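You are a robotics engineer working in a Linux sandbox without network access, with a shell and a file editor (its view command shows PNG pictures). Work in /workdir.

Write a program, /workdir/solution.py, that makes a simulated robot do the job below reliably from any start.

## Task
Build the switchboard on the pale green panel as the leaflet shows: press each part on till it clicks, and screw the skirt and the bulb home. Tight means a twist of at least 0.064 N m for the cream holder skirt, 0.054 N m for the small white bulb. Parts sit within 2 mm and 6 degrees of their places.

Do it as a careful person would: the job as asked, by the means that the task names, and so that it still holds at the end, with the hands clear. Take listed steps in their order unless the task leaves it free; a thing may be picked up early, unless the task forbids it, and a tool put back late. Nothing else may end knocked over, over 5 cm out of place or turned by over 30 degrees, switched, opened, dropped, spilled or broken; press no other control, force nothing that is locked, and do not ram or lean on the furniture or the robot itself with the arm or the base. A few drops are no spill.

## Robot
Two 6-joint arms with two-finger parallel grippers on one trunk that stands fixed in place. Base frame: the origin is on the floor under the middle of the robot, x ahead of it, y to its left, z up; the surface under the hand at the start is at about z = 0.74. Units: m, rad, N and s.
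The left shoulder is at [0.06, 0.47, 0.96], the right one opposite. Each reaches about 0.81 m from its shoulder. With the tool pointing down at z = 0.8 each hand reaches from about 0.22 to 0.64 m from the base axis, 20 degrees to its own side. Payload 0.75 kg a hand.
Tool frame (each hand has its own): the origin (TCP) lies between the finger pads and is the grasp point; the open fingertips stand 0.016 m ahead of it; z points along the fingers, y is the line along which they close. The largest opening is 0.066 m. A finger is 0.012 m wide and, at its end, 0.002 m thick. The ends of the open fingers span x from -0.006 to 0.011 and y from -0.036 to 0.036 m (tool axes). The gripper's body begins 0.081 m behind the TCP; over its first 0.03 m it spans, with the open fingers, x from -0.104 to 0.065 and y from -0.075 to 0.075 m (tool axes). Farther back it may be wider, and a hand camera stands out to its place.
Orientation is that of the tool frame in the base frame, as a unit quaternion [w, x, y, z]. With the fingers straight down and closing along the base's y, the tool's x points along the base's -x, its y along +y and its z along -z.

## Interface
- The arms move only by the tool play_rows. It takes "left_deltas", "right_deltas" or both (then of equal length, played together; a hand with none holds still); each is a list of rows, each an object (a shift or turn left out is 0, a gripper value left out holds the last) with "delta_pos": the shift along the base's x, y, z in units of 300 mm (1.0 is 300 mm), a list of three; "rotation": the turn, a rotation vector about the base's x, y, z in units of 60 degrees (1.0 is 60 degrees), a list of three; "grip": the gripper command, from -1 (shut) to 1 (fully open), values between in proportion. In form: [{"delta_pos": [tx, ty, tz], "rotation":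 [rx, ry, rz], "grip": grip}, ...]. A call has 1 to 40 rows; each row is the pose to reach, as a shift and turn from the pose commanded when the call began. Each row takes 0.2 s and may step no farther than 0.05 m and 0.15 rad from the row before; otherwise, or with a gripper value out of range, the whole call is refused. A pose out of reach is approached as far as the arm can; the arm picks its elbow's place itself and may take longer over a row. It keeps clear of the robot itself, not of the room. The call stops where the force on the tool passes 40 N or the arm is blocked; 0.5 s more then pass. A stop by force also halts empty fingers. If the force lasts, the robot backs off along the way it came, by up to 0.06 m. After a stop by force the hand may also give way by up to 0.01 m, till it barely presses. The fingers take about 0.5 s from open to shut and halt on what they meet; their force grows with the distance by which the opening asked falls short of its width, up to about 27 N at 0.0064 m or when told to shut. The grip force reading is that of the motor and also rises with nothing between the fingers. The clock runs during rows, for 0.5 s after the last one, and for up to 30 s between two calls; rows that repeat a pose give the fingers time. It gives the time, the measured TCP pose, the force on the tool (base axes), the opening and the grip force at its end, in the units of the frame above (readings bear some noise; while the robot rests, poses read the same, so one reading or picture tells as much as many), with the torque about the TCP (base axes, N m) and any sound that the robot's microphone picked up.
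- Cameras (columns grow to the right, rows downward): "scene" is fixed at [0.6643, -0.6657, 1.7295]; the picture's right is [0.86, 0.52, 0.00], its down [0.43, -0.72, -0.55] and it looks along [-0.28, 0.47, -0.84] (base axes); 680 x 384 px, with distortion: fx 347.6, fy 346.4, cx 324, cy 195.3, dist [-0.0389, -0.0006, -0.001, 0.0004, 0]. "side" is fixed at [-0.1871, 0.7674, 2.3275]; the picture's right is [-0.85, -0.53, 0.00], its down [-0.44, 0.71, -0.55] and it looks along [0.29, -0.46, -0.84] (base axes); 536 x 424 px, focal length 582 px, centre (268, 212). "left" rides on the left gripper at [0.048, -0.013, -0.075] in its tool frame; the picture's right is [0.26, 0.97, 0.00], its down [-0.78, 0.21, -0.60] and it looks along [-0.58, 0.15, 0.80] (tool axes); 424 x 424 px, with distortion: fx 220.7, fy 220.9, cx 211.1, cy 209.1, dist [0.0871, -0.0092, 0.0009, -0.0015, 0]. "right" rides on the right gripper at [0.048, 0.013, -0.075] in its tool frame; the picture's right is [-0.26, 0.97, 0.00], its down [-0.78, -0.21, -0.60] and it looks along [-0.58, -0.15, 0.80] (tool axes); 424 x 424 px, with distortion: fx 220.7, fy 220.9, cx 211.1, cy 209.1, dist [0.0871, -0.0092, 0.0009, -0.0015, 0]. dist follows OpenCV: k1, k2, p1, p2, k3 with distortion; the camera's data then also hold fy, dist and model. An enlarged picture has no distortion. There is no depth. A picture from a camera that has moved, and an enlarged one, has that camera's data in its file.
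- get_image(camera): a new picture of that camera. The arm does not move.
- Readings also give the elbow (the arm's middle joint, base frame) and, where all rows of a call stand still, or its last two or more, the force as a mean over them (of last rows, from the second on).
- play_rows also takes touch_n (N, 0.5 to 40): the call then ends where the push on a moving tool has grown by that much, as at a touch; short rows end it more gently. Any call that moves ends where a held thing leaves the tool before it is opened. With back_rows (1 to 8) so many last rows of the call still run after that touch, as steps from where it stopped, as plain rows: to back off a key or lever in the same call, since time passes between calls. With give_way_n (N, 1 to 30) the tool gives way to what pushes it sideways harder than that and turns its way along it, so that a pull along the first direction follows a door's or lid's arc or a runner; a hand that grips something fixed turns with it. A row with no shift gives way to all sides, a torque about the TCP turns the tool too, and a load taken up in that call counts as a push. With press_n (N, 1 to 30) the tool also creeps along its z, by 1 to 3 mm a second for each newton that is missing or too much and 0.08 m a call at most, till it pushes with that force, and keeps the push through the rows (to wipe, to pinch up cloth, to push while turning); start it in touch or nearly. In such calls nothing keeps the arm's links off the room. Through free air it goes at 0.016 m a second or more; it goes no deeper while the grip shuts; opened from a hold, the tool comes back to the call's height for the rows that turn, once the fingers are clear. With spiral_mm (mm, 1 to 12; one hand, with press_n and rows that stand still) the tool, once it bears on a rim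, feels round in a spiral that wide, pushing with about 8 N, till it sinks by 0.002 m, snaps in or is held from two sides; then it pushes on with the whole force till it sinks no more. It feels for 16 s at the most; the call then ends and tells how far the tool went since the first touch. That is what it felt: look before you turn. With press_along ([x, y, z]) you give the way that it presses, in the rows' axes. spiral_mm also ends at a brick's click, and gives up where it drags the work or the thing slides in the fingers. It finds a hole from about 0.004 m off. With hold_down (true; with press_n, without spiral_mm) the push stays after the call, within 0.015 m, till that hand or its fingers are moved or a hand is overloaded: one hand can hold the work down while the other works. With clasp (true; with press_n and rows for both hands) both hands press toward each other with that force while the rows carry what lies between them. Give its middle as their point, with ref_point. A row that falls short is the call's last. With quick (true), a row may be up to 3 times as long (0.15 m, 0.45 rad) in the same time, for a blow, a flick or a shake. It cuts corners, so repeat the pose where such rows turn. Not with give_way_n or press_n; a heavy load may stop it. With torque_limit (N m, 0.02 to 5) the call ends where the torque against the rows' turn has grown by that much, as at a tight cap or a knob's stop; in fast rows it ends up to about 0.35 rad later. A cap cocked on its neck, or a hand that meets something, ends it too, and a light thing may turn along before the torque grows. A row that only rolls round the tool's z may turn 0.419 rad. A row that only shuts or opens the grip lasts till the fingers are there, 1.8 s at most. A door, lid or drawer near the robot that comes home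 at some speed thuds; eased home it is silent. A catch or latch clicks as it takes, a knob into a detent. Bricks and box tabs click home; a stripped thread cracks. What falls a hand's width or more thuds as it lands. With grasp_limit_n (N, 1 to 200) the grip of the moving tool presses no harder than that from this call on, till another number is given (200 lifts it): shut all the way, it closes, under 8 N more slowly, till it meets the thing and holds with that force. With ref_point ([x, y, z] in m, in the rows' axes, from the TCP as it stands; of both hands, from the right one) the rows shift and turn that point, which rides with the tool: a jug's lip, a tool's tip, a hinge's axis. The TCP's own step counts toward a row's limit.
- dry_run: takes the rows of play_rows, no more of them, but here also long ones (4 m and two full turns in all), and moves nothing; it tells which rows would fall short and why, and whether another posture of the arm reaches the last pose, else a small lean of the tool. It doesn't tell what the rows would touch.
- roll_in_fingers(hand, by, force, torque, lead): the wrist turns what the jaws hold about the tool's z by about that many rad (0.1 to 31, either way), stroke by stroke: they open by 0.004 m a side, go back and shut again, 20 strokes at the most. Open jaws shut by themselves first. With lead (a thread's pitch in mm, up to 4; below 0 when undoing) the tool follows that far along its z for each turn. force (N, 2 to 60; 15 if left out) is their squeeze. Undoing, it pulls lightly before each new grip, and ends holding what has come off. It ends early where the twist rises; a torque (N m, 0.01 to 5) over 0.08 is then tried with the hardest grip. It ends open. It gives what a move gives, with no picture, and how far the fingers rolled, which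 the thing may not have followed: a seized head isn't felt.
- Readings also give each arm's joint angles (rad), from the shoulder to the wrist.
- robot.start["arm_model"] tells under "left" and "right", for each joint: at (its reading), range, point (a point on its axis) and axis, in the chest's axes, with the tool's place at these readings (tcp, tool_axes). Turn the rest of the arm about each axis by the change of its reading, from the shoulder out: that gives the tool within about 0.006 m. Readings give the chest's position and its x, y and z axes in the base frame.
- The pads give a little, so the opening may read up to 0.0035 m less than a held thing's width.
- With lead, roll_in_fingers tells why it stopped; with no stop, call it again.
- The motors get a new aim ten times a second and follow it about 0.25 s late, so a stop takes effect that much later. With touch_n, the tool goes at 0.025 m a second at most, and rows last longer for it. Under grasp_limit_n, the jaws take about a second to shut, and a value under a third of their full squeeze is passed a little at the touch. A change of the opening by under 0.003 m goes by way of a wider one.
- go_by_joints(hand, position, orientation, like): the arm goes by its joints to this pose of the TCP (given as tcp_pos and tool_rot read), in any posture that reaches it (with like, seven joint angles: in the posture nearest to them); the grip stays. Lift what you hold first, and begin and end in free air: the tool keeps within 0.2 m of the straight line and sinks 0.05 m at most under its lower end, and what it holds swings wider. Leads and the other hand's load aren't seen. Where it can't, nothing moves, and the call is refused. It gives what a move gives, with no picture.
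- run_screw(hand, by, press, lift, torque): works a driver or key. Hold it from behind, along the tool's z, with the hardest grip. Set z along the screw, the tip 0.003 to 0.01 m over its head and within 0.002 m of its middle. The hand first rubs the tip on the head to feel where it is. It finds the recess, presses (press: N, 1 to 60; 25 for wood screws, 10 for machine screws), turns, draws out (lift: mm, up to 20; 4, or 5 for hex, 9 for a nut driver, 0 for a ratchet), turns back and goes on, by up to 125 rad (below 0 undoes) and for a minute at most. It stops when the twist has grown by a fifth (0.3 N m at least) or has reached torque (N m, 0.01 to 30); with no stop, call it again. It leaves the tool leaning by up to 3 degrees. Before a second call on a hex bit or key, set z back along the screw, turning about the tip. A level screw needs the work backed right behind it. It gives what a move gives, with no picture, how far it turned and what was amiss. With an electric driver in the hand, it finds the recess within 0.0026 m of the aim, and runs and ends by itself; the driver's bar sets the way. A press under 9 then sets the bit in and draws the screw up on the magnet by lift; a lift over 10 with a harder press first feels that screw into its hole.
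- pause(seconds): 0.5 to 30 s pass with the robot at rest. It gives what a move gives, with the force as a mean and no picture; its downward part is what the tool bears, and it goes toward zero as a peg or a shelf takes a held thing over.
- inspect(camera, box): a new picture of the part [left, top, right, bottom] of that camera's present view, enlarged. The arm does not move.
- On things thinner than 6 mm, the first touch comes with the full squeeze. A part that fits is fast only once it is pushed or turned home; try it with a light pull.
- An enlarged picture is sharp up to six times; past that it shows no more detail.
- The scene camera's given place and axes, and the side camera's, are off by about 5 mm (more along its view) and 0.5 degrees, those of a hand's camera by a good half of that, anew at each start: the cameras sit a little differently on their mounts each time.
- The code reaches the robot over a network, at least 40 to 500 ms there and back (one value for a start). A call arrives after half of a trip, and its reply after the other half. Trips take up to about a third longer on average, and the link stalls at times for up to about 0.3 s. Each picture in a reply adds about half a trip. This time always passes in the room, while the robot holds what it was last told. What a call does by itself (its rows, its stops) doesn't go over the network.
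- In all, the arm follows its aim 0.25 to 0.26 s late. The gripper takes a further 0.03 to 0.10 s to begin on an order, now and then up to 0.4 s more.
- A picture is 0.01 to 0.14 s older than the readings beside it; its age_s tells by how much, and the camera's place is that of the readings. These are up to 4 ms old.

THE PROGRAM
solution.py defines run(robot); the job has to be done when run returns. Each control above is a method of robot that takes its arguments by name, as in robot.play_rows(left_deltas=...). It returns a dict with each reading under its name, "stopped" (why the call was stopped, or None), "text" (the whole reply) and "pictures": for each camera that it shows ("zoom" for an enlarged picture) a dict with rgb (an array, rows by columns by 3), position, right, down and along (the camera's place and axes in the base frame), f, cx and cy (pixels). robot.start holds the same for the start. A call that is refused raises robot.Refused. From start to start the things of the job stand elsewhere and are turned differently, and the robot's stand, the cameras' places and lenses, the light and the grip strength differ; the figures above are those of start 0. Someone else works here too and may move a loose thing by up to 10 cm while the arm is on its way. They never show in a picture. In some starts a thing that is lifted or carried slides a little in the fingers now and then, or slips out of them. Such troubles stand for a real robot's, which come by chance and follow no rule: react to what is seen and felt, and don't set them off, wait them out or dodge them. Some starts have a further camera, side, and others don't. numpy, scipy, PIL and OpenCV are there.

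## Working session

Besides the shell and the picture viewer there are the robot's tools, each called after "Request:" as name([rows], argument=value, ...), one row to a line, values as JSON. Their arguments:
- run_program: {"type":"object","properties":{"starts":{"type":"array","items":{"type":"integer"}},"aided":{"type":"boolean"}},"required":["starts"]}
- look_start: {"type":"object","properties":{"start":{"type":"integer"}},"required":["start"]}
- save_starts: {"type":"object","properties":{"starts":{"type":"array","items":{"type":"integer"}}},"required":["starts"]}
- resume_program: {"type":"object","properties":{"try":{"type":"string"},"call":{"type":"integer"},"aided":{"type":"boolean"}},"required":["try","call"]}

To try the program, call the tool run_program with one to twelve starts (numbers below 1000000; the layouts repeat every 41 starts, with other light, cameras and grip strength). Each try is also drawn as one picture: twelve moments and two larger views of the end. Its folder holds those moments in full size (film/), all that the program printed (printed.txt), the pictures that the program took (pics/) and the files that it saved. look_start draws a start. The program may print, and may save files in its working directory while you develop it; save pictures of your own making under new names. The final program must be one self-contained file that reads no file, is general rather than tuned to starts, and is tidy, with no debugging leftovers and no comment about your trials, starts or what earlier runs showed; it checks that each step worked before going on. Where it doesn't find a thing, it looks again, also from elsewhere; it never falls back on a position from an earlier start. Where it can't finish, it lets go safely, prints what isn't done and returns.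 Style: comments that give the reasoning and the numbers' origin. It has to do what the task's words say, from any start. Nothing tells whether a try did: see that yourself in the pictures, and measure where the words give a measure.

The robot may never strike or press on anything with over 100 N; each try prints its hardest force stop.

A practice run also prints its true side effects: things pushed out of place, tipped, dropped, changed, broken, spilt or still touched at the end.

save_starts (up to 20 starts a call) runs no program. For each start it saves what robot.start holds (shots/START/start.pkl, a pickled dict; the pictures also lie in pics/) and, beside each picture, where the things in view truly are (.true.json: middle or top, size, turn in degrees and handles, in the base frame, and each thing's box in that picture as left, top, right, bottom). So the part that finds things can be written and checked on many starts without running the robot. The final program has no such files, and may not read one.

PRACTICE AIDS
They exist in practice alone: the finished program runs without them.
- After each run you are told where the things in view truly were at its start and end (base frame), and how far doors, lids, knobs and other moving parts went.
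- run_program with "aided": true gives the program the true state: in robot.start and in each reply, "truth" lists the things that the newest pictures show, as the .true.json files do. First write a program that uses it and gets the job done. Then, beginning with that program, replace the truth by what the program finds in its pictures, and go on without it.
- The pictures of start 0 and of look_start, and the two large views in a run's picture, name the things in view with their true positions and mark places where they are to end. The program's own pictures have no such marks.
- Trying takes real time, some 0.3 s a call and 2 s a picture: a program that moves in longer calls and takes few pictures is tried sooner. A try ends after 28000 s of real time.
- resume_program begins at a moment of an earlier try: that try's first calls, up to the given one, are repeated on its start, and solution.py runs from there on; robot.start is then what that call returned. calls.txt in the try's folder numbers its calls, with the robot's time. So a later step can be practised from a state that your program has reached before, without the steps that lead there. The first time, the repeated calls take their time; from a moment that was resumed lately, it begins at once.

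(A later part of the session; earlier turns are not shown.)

```bash
cd /workdir && cat src/j_hands.py src/k_screw.py
```

```text
# ---------------------------------------------------------------------------------------------
# Handling the parts
# ---------------------------------------------------------------------------------------------

# Grip forces in N: one that closes slowly on a seated part, and the value that lifts the limit.
GENTLE, HARDEST = 7, 200
# A close-fitting cap that clicks while it is gripped is jerked into line, and that levers the
# part beneath it out of its catch. So these are let go once they are on, and then pressed.
CAPS = ("knob", "lens", "cover")
# After so many failures with one grasp, a part is put down and looked at afresh.
PATIENCE = 3


class Hands(Sight):
    """Takes parts, sets them down and presses them on."""

    hold = None
    # How many catches should be holding by now.
    due = 0

    @property
    def loose_catches(self):
        return self.due - sum(arm.snaps - arm.pops for arm in self.arms)

    def hover_over(self, arm, tool, way, least, points, solids):
        """The lowest pose along a way from the tool's that leaves room to arrive from aside."""
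        poses = shifted(tool, (least + np.array([0, 12, 25, 40, 55, 70]) * MM)[:, None] * way)
        room = clearance(poses, points, solids, 12 * MM) - (arm.room(arm.joints_for(poses)) < 0)
        return poses[room.argmax()]

    def come_over(self, arm, tool, opening):
        hover = self.hover_over(arm, tool, way_out(tool), 30 * MM, hand_at(opening), self.room.solids(arm))
        self.travel(arm, arm.joints_for(hover), opening)

    def come_down(self, arm, tool):
        arm.move(shifted(tool, 18 * MM * way_out(tool)), 0.008)
        arm.move(shifted(tool, 3 * MM * way_out(tool)), 0.006)
        left = arm.settle(tool, PINCH, 1 * MM)
        log('  at', (arm.pose - tool)[:3, 3] * 1e3, arm.force)  #DEV
        if left > 4 * MM:
            raise Trouble("the fingers have met something")

    def let_go(self, arm):
        """Open the fingers as wide as the neighbours allow, and rise clear."""
        if arm.grip == -1:
            solids = self.room.solids(arm, self.hold and self.hold.thing)
            openings = np.minimum(arm.width + np.array([13, 11, 9, 7]) * MM, FULL_OPENING)
            room = [clearance(arm.pose, fingers_at(opening), solids, 2 * MM)[0] for opening in openings]
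            arm.open_to(openings[np.argmax(np.round(room, 4))], grasp_limit_n=HARDEST)
        self.hold = None
        arm.move(self.hover_over(arm, arm.pose, way_out(arm.pose), 30 * MM, hand_at(arm.width),
                                 self.room.solids(arm)), 0.008)

    def take(self, thing, arm, pose, grasp, width, opening):
        self.come_over(arm, pose @ grasp, opening)
        thing.pose = self.see_lying(arm, thing, pose)
        self.come_down(arm, thing.pose @ grasp)
        arm.open_to(0)
        self.hold = hold = Hold(arm, thing, squared(inverse(thing.pose) @ arm.pose, thing.kind.shape), width)
        if hold.firm:
            arm.move(shifted(arm.pose, 25 * MM * UP), 0.01)
        if not hold.firm:
            raise Trouble(f"the {thing.name} is not in the fingers")
        self.see_held(hold)

    def bring(self, hold, goal, height):
        """Carry the thing to at least this height over its goal."""
        arm = hold.arm
        hover = self.hover_over(arm, goal @ hold.grasp, UP, height, np.vstack([hand_at(arm.width), hold.spots]),
                                self.room.solids(arm, hold.thing))
        self.travel(arm, arm.joints_for(hover), hold=hold)
        if not hold.firm:
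            raise Trouble(f"the {hold.thing.name} has left the fingers")

    def check_grasp(self, hold, goal, planned):
        """A part that has slid on the way may need the hand where it can't be."""
        distance, angle = gap(hold.grasp, planned)
        if distance > 2.5 * MM or angle > 4 * DEG:
            cost = rate_poses(hold.arm, (goal @ hold.grasp)[None], np.array([hold.width + LEAVING_GAP]),
                              self.room.solids(hold.arm, hold.thing))
            if not np.isfinite(cost[0]):
                raise Trouble(f"the {hold.thing.name} has slid in the fingers")

    def set_down(self, hold, place):
        arm, planned = hold.arm, hold.grasp
        self.bring(hold, place, 20 * MM)
        # A part that can't be made out in the fingers is put down as it was last seen.
        if hold.failures <= PATIENCE:
            self.see_held(hold)
            self.check_grasp(hold, place, planned)
        tool = place @ hold.grasp
        arm.move(shifted(tool, 6 * MM * UP), 0.008)
        # Aiming 1.5 mm too low makes sure of the touch, at a force of about a newton.
        arm.move(shifted(tool, -1.5 * MM * UP), 0.003, free=False)
        log('  down', (arm.pose - tool)[:3, 3] * 1e3, arm.force)  #DEV
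        hold.thing.pose = place
        self.let_go(arm)

    def line_up(self, hold, seat, depth):
        """Bring the thing to 3 mm above the seat's mouth; gives the seat as it is seen there."""
        arm, planned = hold.arm, hold.grasp
        self.bring(hold, seat, depth + 18 * MM)
        seen = self.see_both(hold, seat)
        for height in (9 * MM, 6 * MM, 6 * MM):
            self.check_grasp(hold, seat, planned)
            before = seen @ hold.grasp
            arm.move(shifted(before, (depth + height) * UP), 0.006)
            state(arm, hold.grasp, seen, 'near')  #DEV
            seen = self.see_both(hold, seat)
            if gap(before, seen @ hold.grasp)[0] < 1.5 * MM:
                break
        # Half of what was seen is put down to the arm's errors, half to the board having slid.
        self.room.move_panel(seen @ inverse(seat), seat[:3, 3], 0.5)
        if hold.failures:
            # The same pictures would lead to the same miss, so a further try goes a little aside.
            seen = shifted(seen, spin(2, self.rng.uniform(0, 2 * np.pi)) @ [0.8 * MM, 0, 0])
        for height in (5.5 * MM, 3 * MM):
            if hold.height(seen) > depth + height + 1 * MM:
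                arm.steer(shifted(seen @ hold.grasp, (depth + height) * UP), hold.foot)
                state(arm, hold.grasp, seen, 'step')  #DEV
        arm.settle(shifted(seen @ hold.grasp, (depth + 3 * MM) * UP), hold.foot)
        state(arm, hold.grasp, seen, 'mouth')  #DEV
        return seen

    def slide_in(self, hold, seat, height):
        """Lower the thing to a height over its seat; tells whether it got there."""
        arm, snaps, misses = hold.arm, hold.arm.snaps, 0
        while hold.height(seat) > height and arm.snaps == snaps:
            if misses > 2:
                return hold.height(seat) < height + 1 * MM
            # A thing that hangs is pressed by a newton more each time.
            before = hold.height(seat)
            down = max(before - 3 * MM, height - 1.2 * MM) - misses * 2 * MM
            arm.steer(shifted(seat @ hold.grasp, down * UP), hold.foot, free=False)
            state(arm, hold.grasp, seat, 'in%d' % misses)  #DEV
            misses += hold.height(seat) > before - 0.7 * MM
        return True

    def press(self, arm, most):
        """Push straight down, harder and harder up to `most` newtons, till something clicks."""
        give, lag, start, snaps = arm.give(arm.q), arm.lag_after(SINKING), arm.pose, arm.snaps
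        for force in range(3, most + 1, 3):
            sunk = -arm.astray(start, PINCH)[2]
            # No catch, with the play of the joints, takes more than 16 mm; a part that tips jams.
            if self.loose_catches <= 0 or arm.snaps > snaps or sunk > 16 * MM or gap(start, arm.pose)[1] > 5 * DEG:
                break
            # The aim follows the hand down but not aside, which keeps the part upright.
            if arm.play([arm.joints_for(shifted(start, -sunk * UP)) - arm.offsets - lag + force * give]):
                break
            log('     F%d' % force, arm.astray(start, PINCH) * 1e3, turn_vector(arm.pose[:3, :3] @ start[:3, :3].T) / DEG, arm.force)  #DEV
            if np.linalg.norm(arm.force) > 37:
                break
        arm.relax(3)

    def press_on(self, hold, seat, step):
        """Slide the part into its seat and, unless it is a cap, press till it clicks."""
        arm, thing, seat = hold.arm, hold.thing, self.line_up(hold, seat, step.depth)
        snaps = arm.snaps
        try:
            is_in = self.slide_in(hold, seat, step.bearing)
            if thing.name in CAPS or arm.snaps > snaps:
                arm.relax(2)
            else:
                # A few newtons take a part down the rim's chamfer, if that is what it hangs on.
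                self.press(arm, 18 if is_in else 9)
            state(arm, hold.grasp, seat, 'relaxed')  #DEV
            # A part that is in but has not clicked lines itself up once it is let go.
            thing.seated = is_in or hold.height(seat) < step.bearing
        finally:
            # Once it has clicked it must not be lifted again: the panel would come with it.
            thing.clicked = arm.snaps > snaps
            thing.seated |= thing.clicked
        if not thing.seated:
            raise Trouble(f"the {thing.name} does not go into its seat")

    def push_home(self, thing, most):
        """Press on the top of a part in its seat with the fingertips, all but shut."""
        leans, azimuths = np.mgrid[-52.5:53:7.5, 0:360:15].reshape(2, -1) * DEG
        rotations = spin(2, azimuths) @ spin(1, leans) @ DOWNWARD
        # The tips' end runs from x = -2 to 7 mm; under a leaning hand its lower corner bears.
        tips = ([2.5, 0, 16] - np.sign(leans)[:, None] * [4.5, 0, 0]) * MM
        touches = frame(rotations, thing.kind.blocks[:, 3].max() * UP - (rotations @ tips[..., None])[..., 0])
        choices = []
        for arm in self.arms:
            tools = thing.pose @ touches
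            costs = rate_poses(arm, tools, np.full(len(tools), 1 * MM), self.room.solids(arm, thing))
            costs += 0.7 * np.abs(arm.joints_for(tools) - arm.q).sum(1) + 3 * (arm is not self.active)
            choices.append((costs.min(), arm, costs.argmin()))
        cost, arm, k = min(choices, key=lambda choice: choice[0])
        if not np.isfinite(cost):
            return self.press_again(thing, most)
        # Shut fingers would hide a small part from the camera.
        self.come_over(arm, thing.pose @ touches[k], 35 * MM)
        seat, astray = self.see_seated(arm, thing, thing.pose)
        tool, snaps = shifted(seat @ touches[k], max(astray[2, 3], 0) * UP), arm.snaps
        arm.open_to(1 * MM)
        arm.move(shifted(tool, 9 * MM * UP), 0.008)
        arm.settle(shifted(tool, 4 * MM * UP), tips[k])
        arm.steer(shifted(tool, -0.5 * MM * UP), tips[k], free=False)
        log('    tips', arm.astray(tool, tips[k]) * 1e3, arm.force)  #DEV
        if arm.snaps == snaps:
            self.press(arm, most)
        thing.clicked |= arm.snaps > snaps
        self.let_go(arm)

    def press_again(self, thing, most):
        """Take hold of a part in its seat, gently so as not to jolt it, and press it home.

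        A part that has never clicked and won't now stays in the fingers, to be lifted out.
        """
        grasps, choices = Grasps(thing.kind), []
        # With a low grip the fingertips would come to bear on the rim, not on the part.
        grasps.costs += 3 * (carry(thing.pose @ grasps.poses, PINCH[None])[:, 0, 2] < PANEL_Z + 11 * MM)
        openings = grasps.widths + LEAVING_GAP + 2 * MM
        for arm in self.arms:
            costs, turns = rate_places(arm, thing.kind, thing.pose[None], grasps.poses, openings,
                                       self.room.solids(arm, thing))
            k = (costs[0] + grasps.costs).argmin()
            choices.append((costs[0, k] + grasps.costs[k] + (arm is not self.active), arm, k,
                            thing.kind.turns[turns[0, k]] @ grasps.poses[k]))
        cost, arm, k, grasp = min(choices, key=lambda choice: choice[0])
        if not np.isfinite(cost):
            log('  no grasp on', thing.name)  #DEV
            return
        self.come_over(arm, thing.pose @ grasp, openings[k])
        seat, astray = self.see_seated(arm, thing, thing.pose)
        self.come_down(arm, shifted(seat @ grasp, max(astray[2, 3], 0) * UP))
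        snaps = arm.snaps
        arm.open_to(0, grasp_limit_n=GENTLE)
        arm.open_to(0, grasp_limit_n=HARDEST)
        self.hold = Hold(arm, thing, grasp, grasps.widths[k])
        if not self.hold.firm:
            raise Missing(thing)
        self.press(arm, most)
        thing.clicked |= arm.snaps > snaps
        if not thing.clicked:
            thing.seated, self.hold.failures = False, PATIENCE
            raise Trouble(f"the {thing.name} does not click")
        self.let_go(arm)
# ---------------------------------------------------------------------------------------------
# Screwing
# ---------------------------------------------------------------------------------------------

PITCHES = {"skirt": 2.5 * MM, "bulb": 3.6 * MM}
# The robot's stop on torque leaves out the joints' friction, so this is well over the 0.064 and
# 0.054 N m that are asked.
TIGHT = 0.09
# The stop comes late. At this grip (N) the fingers slip at about 0.15 N m, before the holder's
# catch gives at 0.2.
TWISTING_GRIP = 10
# Strokes are planned in notches, and made in rows that turn slowly.
NOTCH, ROW_TURN = 15 * DEG, 5 * DEG


class Screwing(Hands):
    """Turns a part about its own axis, so the hand may lean as far as its reach needs."""

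    def set_on(self, hold, seat, step):
        """Lower the part onto the start of its thread."""
        seat = self.line_up(hold, seat, step.depth)
        # The thread jerks a part into line as it takes it. In a firm grip that would lever the
        # holder out of its catch, so the part is let go just above it.
        if not self.slide_in(hold, seat, step.bearing + 3 * MM):
            raise Trouble(f"the {hold.thing.name} does not go down onto its thread")
        hold.thing.seated = True

    def plan_strokes(self, thing, seat):
        """The arm, the grasp at which a stroke begins, its width, and the stroke's angle."""
        grasps, best = Grasps(thing.kind), (np.inf,)
        # With the tool's axis through the part's, an upright hand turns by its last joint alone.
        held = thing.kind.turns[::-1, None] @ grasps.poses @ frame(position=PINCH * [1, 0, 0])
        openings = np.tile(grasps.widths + TAKING_GAP, len(held))
        for arm in self.arms:
            costs = rate_poses(arm, (seat @ held).reshape(-1, 4, 4), openings, self.room.solids(arm, thing))
            costs = worst = costs.reshape(held.shape[:2]) + grasps.costs
            q = arm.joints_for(seat @ held)
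            # From one notch to the next no joint may have to swing round.
            costs = np.where(np.abs(q - np.roll(q, 1, 0)).max(-1) < 3 * NOTCH, costs, np.inf)
            for notches in range(1, 9):
                worst = np.maximum(worst, np.roll(costs, -notches, 0))
                first, k = np.unravel_index(worst.argmin(), worst.shape)
                best = min(best, (worst[first, k] + 30 / notches, arm, held[first, k], grasps.widths[k],
                                  notches * NOTCH), key=lambda choice: choice[0])
        if not np.isfinite(best[0]):
            raise Trouble(f"no hand can turn the {thing.name}")
        log('  strokes', best[1].name, 'cost %.1f lean %.0f angle %.0f' % (best[0], angle_between(best[2][:3, 2], -UP) / DEG, best[4] / DEG))  #DEV
        return best[1:]

    def stroke(self, hold, seat, height, angle, grip):
        """Grip the part and turn it clockwise.

        Gives the angle by which the hand turned, and whether it met the twist of a tight part.
        """
        arm, angles = hold.arm, np.linspace(0, angle, int(round(angle / ROW_TURN)) + 1)
        poses = seat @ frame(spin(2, -angles)) @ hold.grasp
        arm.settle(shifted(poses[0], height * UP), PINCH, 1 * MM)
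        arm.open_to(0, grasp_limit_n=grip)
        if not hold.firm:
            raise Missing(hold.thing)
        # The hand follows the thread and pushes with 4 N, so that it never pulls at the holder.
        heights = hold.height(seat) - PITCHES[hold.thing.name] * angles / (2 * np.pi)
        path = arm.joints_for(shifted(poses, heights[:, None] * UP))[1:]
        aims = [aim + 4 * arm.give(q) for q, aim in zip(path, arm.aims_for(path, SINKING)[0])]
        start, t0 = arm.pose, arm.torque[2]  #DEV
        stopped = arm.play(aims, torque_limit=TIGHT)
        turned = angles[np.argmin([gap(arm.pose, pose)[1] for pose in poses])]
        log('   stroke h %.1f turned %.0f dz %.1f tw %.2f>%.2f w %.1f sq %.1f' % (height * 1e3, turned / DEG, (arm.pose - start)[2, 3] * 1e3, t0, arm.torque[2], arm.width * 1e3, arm.squeeze), arm.force, 'STOP' if stopped else '')  #DEV
        if not stopped:
            arm.relax(2)
        elif "torque" not in stopped:
            raise Trouble(stopped)
        arm.open_to(hold.width + TAKING_GAP, grasp_limit_n=HARDEST)
        return turned, bool(stopped)

    def screw_home(self, thing, home):
        """Turn till the part is down and tight; breaks off, telling so, if a catch lets go."""
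        arm, grasp, width, angle = self.plan_strokes(thing, home)
        hold, stops, idle = Hold(arm, thing, grasp, width), 0, 0.0
        self.come_over(arm, thing.pose @ grasp, width + TAKING_GAP)
        seat, astray = self.see_seated(arm, thing, home)
        self.come_down(arm, shifted(seat @ grasp, astray[2, 3] * UP))
        lowest = astray[2, 3]
        # Five turns leave room for finding the start of the longer thread, which has three.
        for _ in range(int(10 * np.pi / angle) + 4):
            # If the part has stopped sinking without the twist, the fingers slip: grip harder.
            grip = TWISTING_GRIP * min(1 + 0.3 * (idle // np.pi), 1.9)
            turned, tight = self.stroke(hold, seat, astray[2, 3], angle, grip)
            height = max(astray[2, 3] - PITCHES[thing.name] * turned / (2 * np.pi), 0)
            back = np.linspace(turned, 0, int(2 * turned / NOTCH) + 2)
            arm.follow(arm.joints_for(shifted(seat @ frame(spin(2, -back)) @ grasp, height * UP)))
            thing.pose = shifted(home, height * UP)
            seat, astray = self.see_seated(arm, thing, home)
            idle = 0.0 if astray[2, 3] < lowest - 0.5 * MM else idle + turned
            lowest = lowest if idle else astray[2, 3]
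            # A hitch in the thread may stop one stroke. The part is tight when the next one
            # reaches the twist as well, before the hand has turned by much more than the pads give.
            stops = stops + 1 if tight and turned < 35 * DEG else int(tight)
            if self.loose_catches > 0 or stops >= 2 and astray[2, 3] < 2.5 * MM:
                self.let_go(arm)
                return self.loose_catches <= 0
        raise Trouble(f"the {thing.name} does not come home")
```

```bash
cd /workdir && cat src/l_job.py src/b_arm.py
```

```text
# ---------------------------------------------------------------------------------------------
# The job
# ---------------------------------------------------------------------------------------------

class Job(Screwing):
    """Works through the leaflet's steps, and picks itself up after trouble."""

    # The part of the present step, once it is in its seat.
    part = None

    @property
    def setbacks(self):
        """What a further try may get past; an odd picture can make a fit fail with a ValueError."""
        return Trouble, self.robot.Refused, ValueError

    def seat_pose(self, step):
        return self.room.panel @ frame(position=np.r_[np.array(SEATS[step.seat]) * MM, step.height])

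    def persist(self, action):
        """Repeat an action till it tells that it is done, recovering from what goes wrong.

        It gives up after 24 goes, or when the same thing has gone wrong six times.
        """
        trouble, troubles = None, collections.Counter()
        for _ in range(24):
            try:
                if trouble:
                    self.recover(isinstance(trouble, Missing) and trouble.thing is self.part
                                 and troubles[str(trouble)] > 1)
                trouble = None
                if action():
                    return
            except self.setbacks as error:
                log('  TROUBLE', type(error).__name__, error, where())  #DEV
                trouble = error
                troubles[str(error)] += 1
                if troubles[str(error)] >= 6:
                    break
        raise Trouble(trouble or "it does not come to an end")

    def recover(self, part_lost=False):
        """Get clear, and find out how things stand: in the hand, or else under it."""
        arm, hold = self.active, self.hold
        if hold and hold.firm and not hold.thing.seated:
            self.part = None
            hold.failures += 1
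            if hold.pose[2, 3] < PANEL_Z + 60 * MM:
                arm.move(self.hover_over(arm, arm.pose, UP, 12 * MM, hold.spots,
                                         self.room.solids(arm, hold.thing)), 0.006)
            if hold.failures <= PATIENCE:
                self.see_held(hold)
            return
        point = carry(arm.pose, PINCH[None])[0]
        if point[2] < PANEL_Z + 0.09:
            arm.relax()
            self.let_go(arm)
        self.hold = None
        if part_lost and self.part and not self.part.clicked:
            self.part.seated = False
        gone = [thing for thing in (hold and hold.thing, self.part) if thing and not thing.seated]
        self.room.things = [thing for thing in self.room.things if thing not in gone]
        if self.part in gone:
            self.part = None
        self.find_panel_again()
        self.search_near(point)

    def fetch(self, step):
        """One grasp's worth of the part's way; tells whether it is now in its seat."""
        if not self.hold:
            thing = self.locate(step.part, self.seat_pose(step))
            self.planner = Planner(self.arms, self.room, thing, self.seat_pose(step), self.rng)
            self.take(thing, *self.planner.taking())
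        hold = self.hold
        goal, is_seat = self.planner.placing(hold, self.seat_pose(step), hold.failures < PATIENCE)
        if not is_seat:
            self.set_down(hold, goal)
            return False
        try:
            (self.set_on if step.part in PITCHES else self.press_on)(hold, goal, step)
        finally:
            if hold.thing.seated:
                self.part = hold.thing
                self.part.pose = shifted(self.seat_pose(step), step.bearing * (step.part in PITCHES) * UP)
        self.let_go(hold.arm)
        return True

    def mend(self):
        """Press on parts, the likeliest first, till every catch holds again.

        A catch takes only when its own part is pushed, not by way of what sits on that part. Of
        a stack, the lower part has the longer lever against it and is the likelier to be loose.
        """
        suspects = sorted((thing for thing in self.room.things if thing.clicked), key=lambda thing: (
            np.round(np.linalg.norm((thing.pose - self.part.pose)[:2, 3]), 2), thing.pose[2, 3]))
        stack = sum(np.linalg.norm((thing.pose - self.part.pose)[:2, 3]) < 5 * MM for thing in suspects)
        # Catches take at 10 N or less; more force is only tried once that has failed.
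        for thing, most in [(t, 15) for t in suspects[:stack]] + [(t, 24) for t in suspects[:stack + 4]]:
            if self.loose_catches > 0:
                log('  MEND', self.loose_catches, thing.name)  #DEV
                (self.press_again if self.room.is_covered(thing) else self.push_home)(thing, most)
        if self.loose_catches:
            log('  UNBALANCED', self.loose_catches)  #DEV
            self.doubts.append(self.part.name)
            self.due -= self.loose_catches

    def secure(self, step):
        """Make the part in its seat fast; tells whether it is, with all the others."""
        part = self.part
        if step.part in PITCHES:
            self.mend()
            return self.screw_home(part, self.seat_pose(step))
        for press in (self.push_home, self.press_again):
            if not part.clicked:
                press(part, 24)
        self.mend()
        self.see_seated(self.active, part, part.pose)  #DEV
        return part.clicked

    def do_step(self, step):
        self.part = None
        self.due += step.part not in PITCHES
        self.persist(lambda: (self.part or self.fetch(step)) and self.secure(step))
        self.part.pose = self.seat_pose(step)
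        self.wanted.remove(step.part)

    def prepare(self):
        """Calibrate the arms on the panel and find the parts."""
        for tries_left in (2, 1, 0):
            try:
                self.calibrate()
                break
            except self.setbacks:
                log('  TROUBLE in calibration', where())  #DEV
                if not tries_left:
                    raise
        self.persist(lambda: self.survey() or True)

    def stand_clear(self):
        """Put down what is still in the fingers, and park the hand."""
        arm = self.active
        for _ in range(3):
            try:
                if self.hold and self.hold.firm and not self.hold.thing.seated:
                    self.hold.failures += PATIENCE
                    self.set_down(self.hold, self.planner.placing(self.hold, self.hold.pose, False)[0])
                if arm and arm.pose[2, 3] < PANEL_Z + 0.1:
                    self.let_go(arm)
                if arm:
                    self.travel(arm, self.parked(arm))
                return
            except self.setbacks as error:
                print(f"In getting clear: {error}.")


def run(robot):
    job, steps = Job(robot), list(STEPS)
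    try:
        job.prepare()
        # The leaflet's order is binding, so the work ends at a step that can't be done.
        while steps:
            job.do_step(steps[0])
            steps.pop(0)
    except job.setbacks as error:
        print(f"Stopped: {error}.")
    job.stand_clear()
    for step in steps:
        print(f"Not done: {step.part} at the seat of the {step.seat}.")
    for name in job.doubts:
        print(f"Not sure: a catch at or near the {name} may not be holding.")
    if not steps and not job.doubts:
        print("The switchboard is built: every catch has clicked, and the skirt and the bulb are tight.")
# ---------------------------------------------------------------------------------------------
# The arms
# ---------------------------------------------------------------------------------------------

# Link lengths from robot.start["arm_model"]. The left arm is the right one with joints 1, 4 and
# 6 counted the other way round, so one set of formulas serves both.
UPPER_ARM, ELBOW_BEND = np.hypot(0.06, 0.3), np.arctan2(0.06, 0.3)
FOREARM, HAND = 0.3, 0.1998
# The joints' ranges, less room for calibration offsets and lag. The elbow and the wrist pitch
# also keep off their straight positions, where friction alone reads as 40 N.
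JOINT_LOW = np.array([-2.9, -1.7, 0.74, -2.9, 0.25, -2.9])
JOINT_HIGH = np.array([2.9, 1.21, 2.9, 2.9, 2.1, 2.9])
# Friction and the arm's weight leave each joint off its aim: by the first row after it has moved
# forward, by the second after it has moved back. Small steps to and fro show these figures,
# which only start the running estimate in Arm.
LAG = np.array([[-0.14, 0.37, 0.2, -0.11, -0.08, -0.08], [0.14, 2.8, 0.7, 0.11, 0.2, 0.08]]) * DEG
# The arm trembles as it moves, so in steps smaller than these a joint lags less than that.
TREMBLE = np.array([0.05, 0.02, 0.15, 0.15, 0.18, 0.12]) * DEG
# The servos' stiffness in N m a radian, from the force readings against the joints' deflection.
# At the panel this makes the hand press with about 0.6 N for each millimetre that it aims lower.
STIFFNESS = np.array([100, 200, 240, 45, 45, 10])
SINKING = np.array([0, 1, 0, 0, 0, 0])
DOWNWARD = np.diag([-1.0, 1.0, -1.0])
FULL_OPENING = 0.066


def forward(q, shoulder):
    """Tool pose(s) at joint angles q."""
    q = np.moveaxis(np.asarray(q, float), -1, 0)
    upper, fore = q[1] + ELBOW_BEND, q[1] + q[2]
    out = UPPER_ARM * np.sin(upper) + FOREARM * np.sin(fore)
    wrist = np.stack([out * np.cos(q[0]), out * np.sin(q[0]),
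                      UPPER_ARM * np.cos(upper) + FOREARM * np.cos(fore)], -1)
    rotation = spin(2, q[0]) @ spin(1, fore) @ spin(2, q[3]) @ spin(1, q[4]) @ spin(2, q[5])
    return frame(rotation, shoulder + wrist + HAND * rotation[..., 2])


def backward(tool, shoulder):
    """Joint angles (elbow up, wrist pitched down) for tool pose(s); too far gives a straight arm."""
    x, y, z = np.moveaxis(tool[..., :3, 3] - HAND * tool[..., :3, 2] - shoulder, -1, 0)
    cosine = (x * x + y * y + z * z - UPPER_ARM ** 2 - FOREARM ** 2) / (2 * UPPER_ARM * FOREARM)
    elbow = np.arccos(np.clip(cosine, -1, 1))
    upper = (np.arctan2(np.hypot(x, y), z)
             - np.arctan2(FOREARM * np.sin(elbow), UPPER_ARM + FOREARM * np.cos(elbow)))
    waist = np.arctan2(y, x)
    m = np.swapaxes(spin(2, waist) @ spin(1, upper + elbow), -1, -2) @ tool[..., :3, :3]
    return np.stack([waist, upper - ELBOW_BEND, elbow + ELBOW_BEND,
                     np.arctan2(m[..., 1, 2], m[..., 0, 2]),
                     np.arccos(np.clip(m[..., 2, 2], -1, 1)),
                     np.arctan2(m[..., 2, 1], -m[..., 2, 0])], -1)


def grip_for(opening):
    return float(np.clip(2 * opening / FULL_OPENING - 1, -1, 1))


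class Trouble(Exception):
    """A step has gone wrong in a way that another try may put right."""


class Missing(Trouble):
    """A part is not in the seat that it was put in."""

    def __init__(self, thing):
        super().__init__(f"the {thing.name} is not in its seat as it should be")
        self.thing = thing


class Arm:
    """One arm, addressed in true joint angles: the readings plus the calibrated offsets."""

    def __init__(self, robot, name):
        self.robot, self.name = robot, name
        self.side = 1 if name == "left" else -1
        start = robot.start
        self.shoulder = np.array(start["arm_model"][name]["point"][1]) + start["chest position"]
        self.lens, self.snaps, self.pops = start["pictures"][name], 0, 0
        self.note(start)
        self.given_mount = inverse(self.read_pose) @ camera_pose(self.lens)
        self.mount = self.given_mount
        self.offsets = np.zeros(6)
        self.base = np.eye(4)
        self.aim, self.aim_known = self.read.copy(), False
        self.grip = 1.0
        self.lag = LAG.copy()

    def note(self, reply):
        """Take over the readings of a reply."""
        def value(key):
            return np.array(reply[f"{self.name}_{key}"], float)

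        rotation = Rotation.from_quat(np.roll(value("tool_rot"), -1)).as_matrix()
        self.read_pose = frame(rotation, value("tcp_pos"))
        self.read = backward(self.read_pose, self.shoulder)
        self.force, self.torque = value("ft_force"), value("wrist_torque")
        self.width, self.squeeze = float(value("width")), float(value("finger_force"))
        self.reply = reply
        self.listen(reply)

    def listen(self, reply):
        """A catch snaps as it takes, and pops as it lets go."""
        heard = " ".join(line for line in reply["text"].splitlines() if line.startswith("heard"))
        self.snaps += heard.count("snap")
        self.pops += heard.count("pop")

    # ----- kinematics

    @property
    def q(self):
        return self.read + self.offsets

    @property
    def pose(self):
        return self.pose_at(self.q)

    def pose_at(self, q):
        return self.base @ forward(q, self.shoulder)

    def joints_for(self, tool):
        return backward(inverse(self.base) @ tool, self.shoulder)

    def room(self, q):
        """How far (rad) joint angles are from the nearest limit; below 0 they are out of range."""
        read = q - self.offsets
        return np.minimum(read - JOINT_LOW, JOINT_HIGH - read).min(-1)

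    def jacobian(self, q):
        here, moved = self.pose_at(q), self.pose_at(q + 1e-6 * np.eye(6))
        return np.hstack([moved[:, :3, 3] - here[:3, 3],
                          turn_vector(moved[:, :3, :3] @ here[:3, :3].T)]).T / 1e-6

    # ----- moving

    def play(self, aims, grips=None, **options):
        """Send the joint aims as rows, splitting steps that are too long for one row."""
        grips = [self.grip] * len(aims) if grips is None else grips
        steps, last = [], self.aim
        for aim, grip in zip(aims, grips):
            distance, angle = gap(forward(last, self.shoulder), forward(aim, self.shoulder))
            count = int(max(distance / 0.046, angle / 0.138)) + 1
            steps += [(last + (aim - last) * (k + 1) / count, grip) for k in range(count)]
            last = aim
        for first in range(0, len(steps), 40):
            origin, rows = forward(self.aim, self.shoulder), []
            for aim, grip in steps[first:first + 40]:
                tool = forward(aim, self.shoulder)
                rotation = turn_vector(tool[:3, :3] @ origin[:3, :3].T)
                rows.append({"delta_pos": ((tool[:3, 3] - origin[:3, 3]) / 0.3).tolist(),
                             "rotation": (rotation / (60 * DEG)).tolist(), "grip": float(grip)})
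            self.note(self.robot.play_rows(**{f"{self.name}_deltas": rows}, **options))
            self.aim, self.grip = aim, grip
            trace(self)  #DEV
            if self.reply["stopped"] or "out of reach" in self.reply["text"]:
                # The robot has dropped the rest of the rows; it now aims about where it is.
                self.aim, self.aim_known = self.read - self.lag.mean(0), False
                return self.reply["stopped"] or "out of reach"
        return None

    def lag_after(self, ways):
        """The lag of joints that have moved forward (1), back (-1) or not at all (0)."""
        return (self.lag[0] * (1 + ways) + self.lag[1] * (1 - ways)) / 2

    def aims_for(self, path, ways=0):
        """Aims that lead each joint by its lag, and the way each joint moves last."""
        aims, last = [], self.q
        for q in path:
            ways, last = np.clip(ways + (q - last) / TREMBLE, -1, 1), q
            aims.append(q - self.offsets - self.lag_after(ways))
        return aims, ways

    def follow(self, path, rest=1, opening=None, free=True):
        """Go along true joint angles, then stand still for `rest` rows.

        A move through free air also tells how the joints lag in this posture.
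        """
        aims, ways = self.aims_for(path)
        aims += [aims[-1]] * rest
        stopped = self.play(aims, None if opening is None else [grip_for(opening)] * len(aims))
        if stopped:
            raise Trouble(stopped)
        if free and rest and self.aim_known:
            # About half of each surprise is mere tremble. The shoulder's band is so wide that
            # a move shows only the edge it has run along.
            shares = np.full((2, 6), 0.35)
            shares[:, 1] = 0.5 * (ways[1] == np.array([1, -1]))
            self.lag += shares * np.clip(self.read - self.aim - self.lag_after(ways), -0.8 * DEG, 0.8 * DEG)

    def joint_line(self, start, goal):
        """Joint angles from start to goal, a row apart."""
        fine = start + np.linspace(0, 1, 9)[:, None] * (goal - start)
        tools = self.pose_at(fine)
        distance, angle = np.max([gap(a, b) for a, b in zip(tools, tools[1:])], 0) * 8
        count = int(max(distance / 0.038, angle / 0.115, np.abs(goal - start).max() / 0.2)) + 1
        return [start + (goal - start) * (k + 1) / count for k in range(count)]

    def straight_line(self, start, goal, step=0.02):
        """Joint angles along a straight way of the tool."""
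        distance, angle = gap(start, goal)
        count = int(max(distance / step, angle / 0.1)) + 1
        return list(self.joints_for(np.array([blend(start, goal, (k + 1) / count)
                                              for k in range(count)])))

    def move(self, goal, step=0.02, free=True):
        self.follow(self.straight_line(self.pose, goal, step), free=free)

    def open_to(self, opening, **options):
        """Move the fingers alone; 0 shuts them on what is between them."""
        self.play([self.aim] * 2, [grip_for(opening)] * 2, **options)

    def give(self, q):
        """The servos are springs: this much more aim pushes straight down with one newton."""
        return self.jacobian(q)[:3].T @ -UP / STIFFNESS

    def relax(self, push=0):
        """Aim about where the arm is, so that it won't spring when it lets go.

        A push of a few newtons, which friction holds, keeps it from tugging at a catch.
        """
        aim = self.read - self.lag.mean(0) + push * self.give(self.q)
        # Near 40 N the robot may have backed off unasked, and rows would count from there.
        if np.linalg.norm(self.force) > 37:
            self.jump(aim)
        else:
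            self.play([aim])

    def raised(self, q, height):
        """Joint angles with the tool higher. The shoulder alone does it, which always works."""
        out = np.linalg.norm((self.pose_at(q)[:3, 3] - self.shoulder)[:2])
        return q - np.eye(6)[1] * height / max(out, 0.25)

    def astray(self, goal, point=np.zeros(3)):
        """Where a point of the tool is, counted from where it is at the goal."""
        return carry(self.pose - goal, point[None])[0]

    def steer(self, goal, point=np.zeros(3), free=True):
        """A step of a few millimetres, in which the point's place on the level matters most."""
        pose, jacobian = self.pose, self.jacobian(self.q)
        jacobian[:3] += np.cross(jacobian[3:].T, pose[:3, :3] @ point).T
        error = np.r_[-self.astray(goal, point), turn_vector(goal[:3, :3] @ pose[:3, :3].T)]
        allowed = np.array([0.15 * MM, 0.15 * MM, 0.5 * MM, 0.5 * DEG, 0.5 * DEG, 0.3 * DEG])
        # The elbow is the least exact joint, so it is spared. The shoulder overshoots when it
        # turns back, so it is held still unless the tool is much too low.
        for shoulder in (1.5, 1e-4):
            effort = np.diag(1 / (np.array([1.5, shoulder, 0.5, 1.5, 1.5, 1.5]) * DEG))
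            step = np.linalg.lstsq(np.vstack([jacobian / allowed[:, None], effort]),
                                   np.r_[error / allowed, np.zeros(6)], rcond=None)[0]
            if not -0.3 * DEG < step[1] < 0.03 * DEG:
                break
        self.follow([self.q + step], free=free)

    def settle(self, goal, point=np.zeros(3), within=0.7 * MM, tries=4):
        """Work off what friction left of the way, to `within` on the level and 1.5 mm in height."""
        for _ in range(tries):
            left = self.astray(goal, point)
            if np.linalg.norm(left[:2]) < within and -3 * MM < left[2] < 1.5 * MM and gap(self.pose, goal)[1] < 1.2 * DEG:
                break
            self.steer(goal, point)
        return np.linalg.norm(self.astray(goal, point))

    def jump(self, aim):
        """Go by the robot's own joint move, after which the aim is known exactly."""
        tool = forward(aim, self.shoulder)
        like = np.insert(aim * [-self.side, 1, 1, -self.side, 1, -self.side], 2, 0)
        orientation = np.roll(Rotation.from_matrix(tool[:3, :3]).as_quat(), 1)
        self.note(self.robot.go_by_joints(hand=self.name, position=tool[:3, 3].tolist(),
                                          orientation=orientation.tolist(), like=like.tolist()))
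        self.aim, self.aim_known = aim, True

    # ----- looking

    def look(self, points=None, margin=1.15):
        """An enlarged picture round the given points (the whole view without them)."""
        size = self.lens["rgb"].shape[0]
        middle, half = np.full(2, size / 2), size / 2
        if points is not None:
            c = carry(inverse(self.pose @ self.mount), points)
            flat = np.clip(c[:, :2] / np.maximum(c[:, 2:], 1e-3), -1.2, 1.2)
            r2 = (flat ** 2).sum(1, keepdims=True)
            k1, k2 = self.lens["dist"][:2]
            pixels = (flat * (1 + k1 * r2 + k2 * r2 ** 2) * self.lens["f"]
                      + [self.lens["cx"], self.lens["cy"]]).clip(0, size)
            # Enlarging more than six times adds no detail.
            half = np.clip(np.ptp(pixels, axis=0).max() / 2 * margin, size / 12, size / 2)
            middle = np.clip((pixels.min(0) + pixels.max(0)) / 2, half, size - half)
        box = np.clip(np.round(np.r_[middle - half, middle + half]), 0, size).astype(int)
        reply = self.robot.inspect(camera=self.name, box=box.tolist())
        picture = reply["pictures"]["zoom"]
        self.listen(reply)
        read = backward(camera_pose(picture) @ inverse(self.given_mount), self.shoulder)
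        view = View(picture, self.pose_at(read + self.offsets) @ self.mount)
        view.read, view.tool, view.width = read, self.pose_at(read + self.offsets), self.width
        view.screens, view.doubt = carry_faces(view.tool, finger_faces(self.width)), 1.0 * MM
        return view
```

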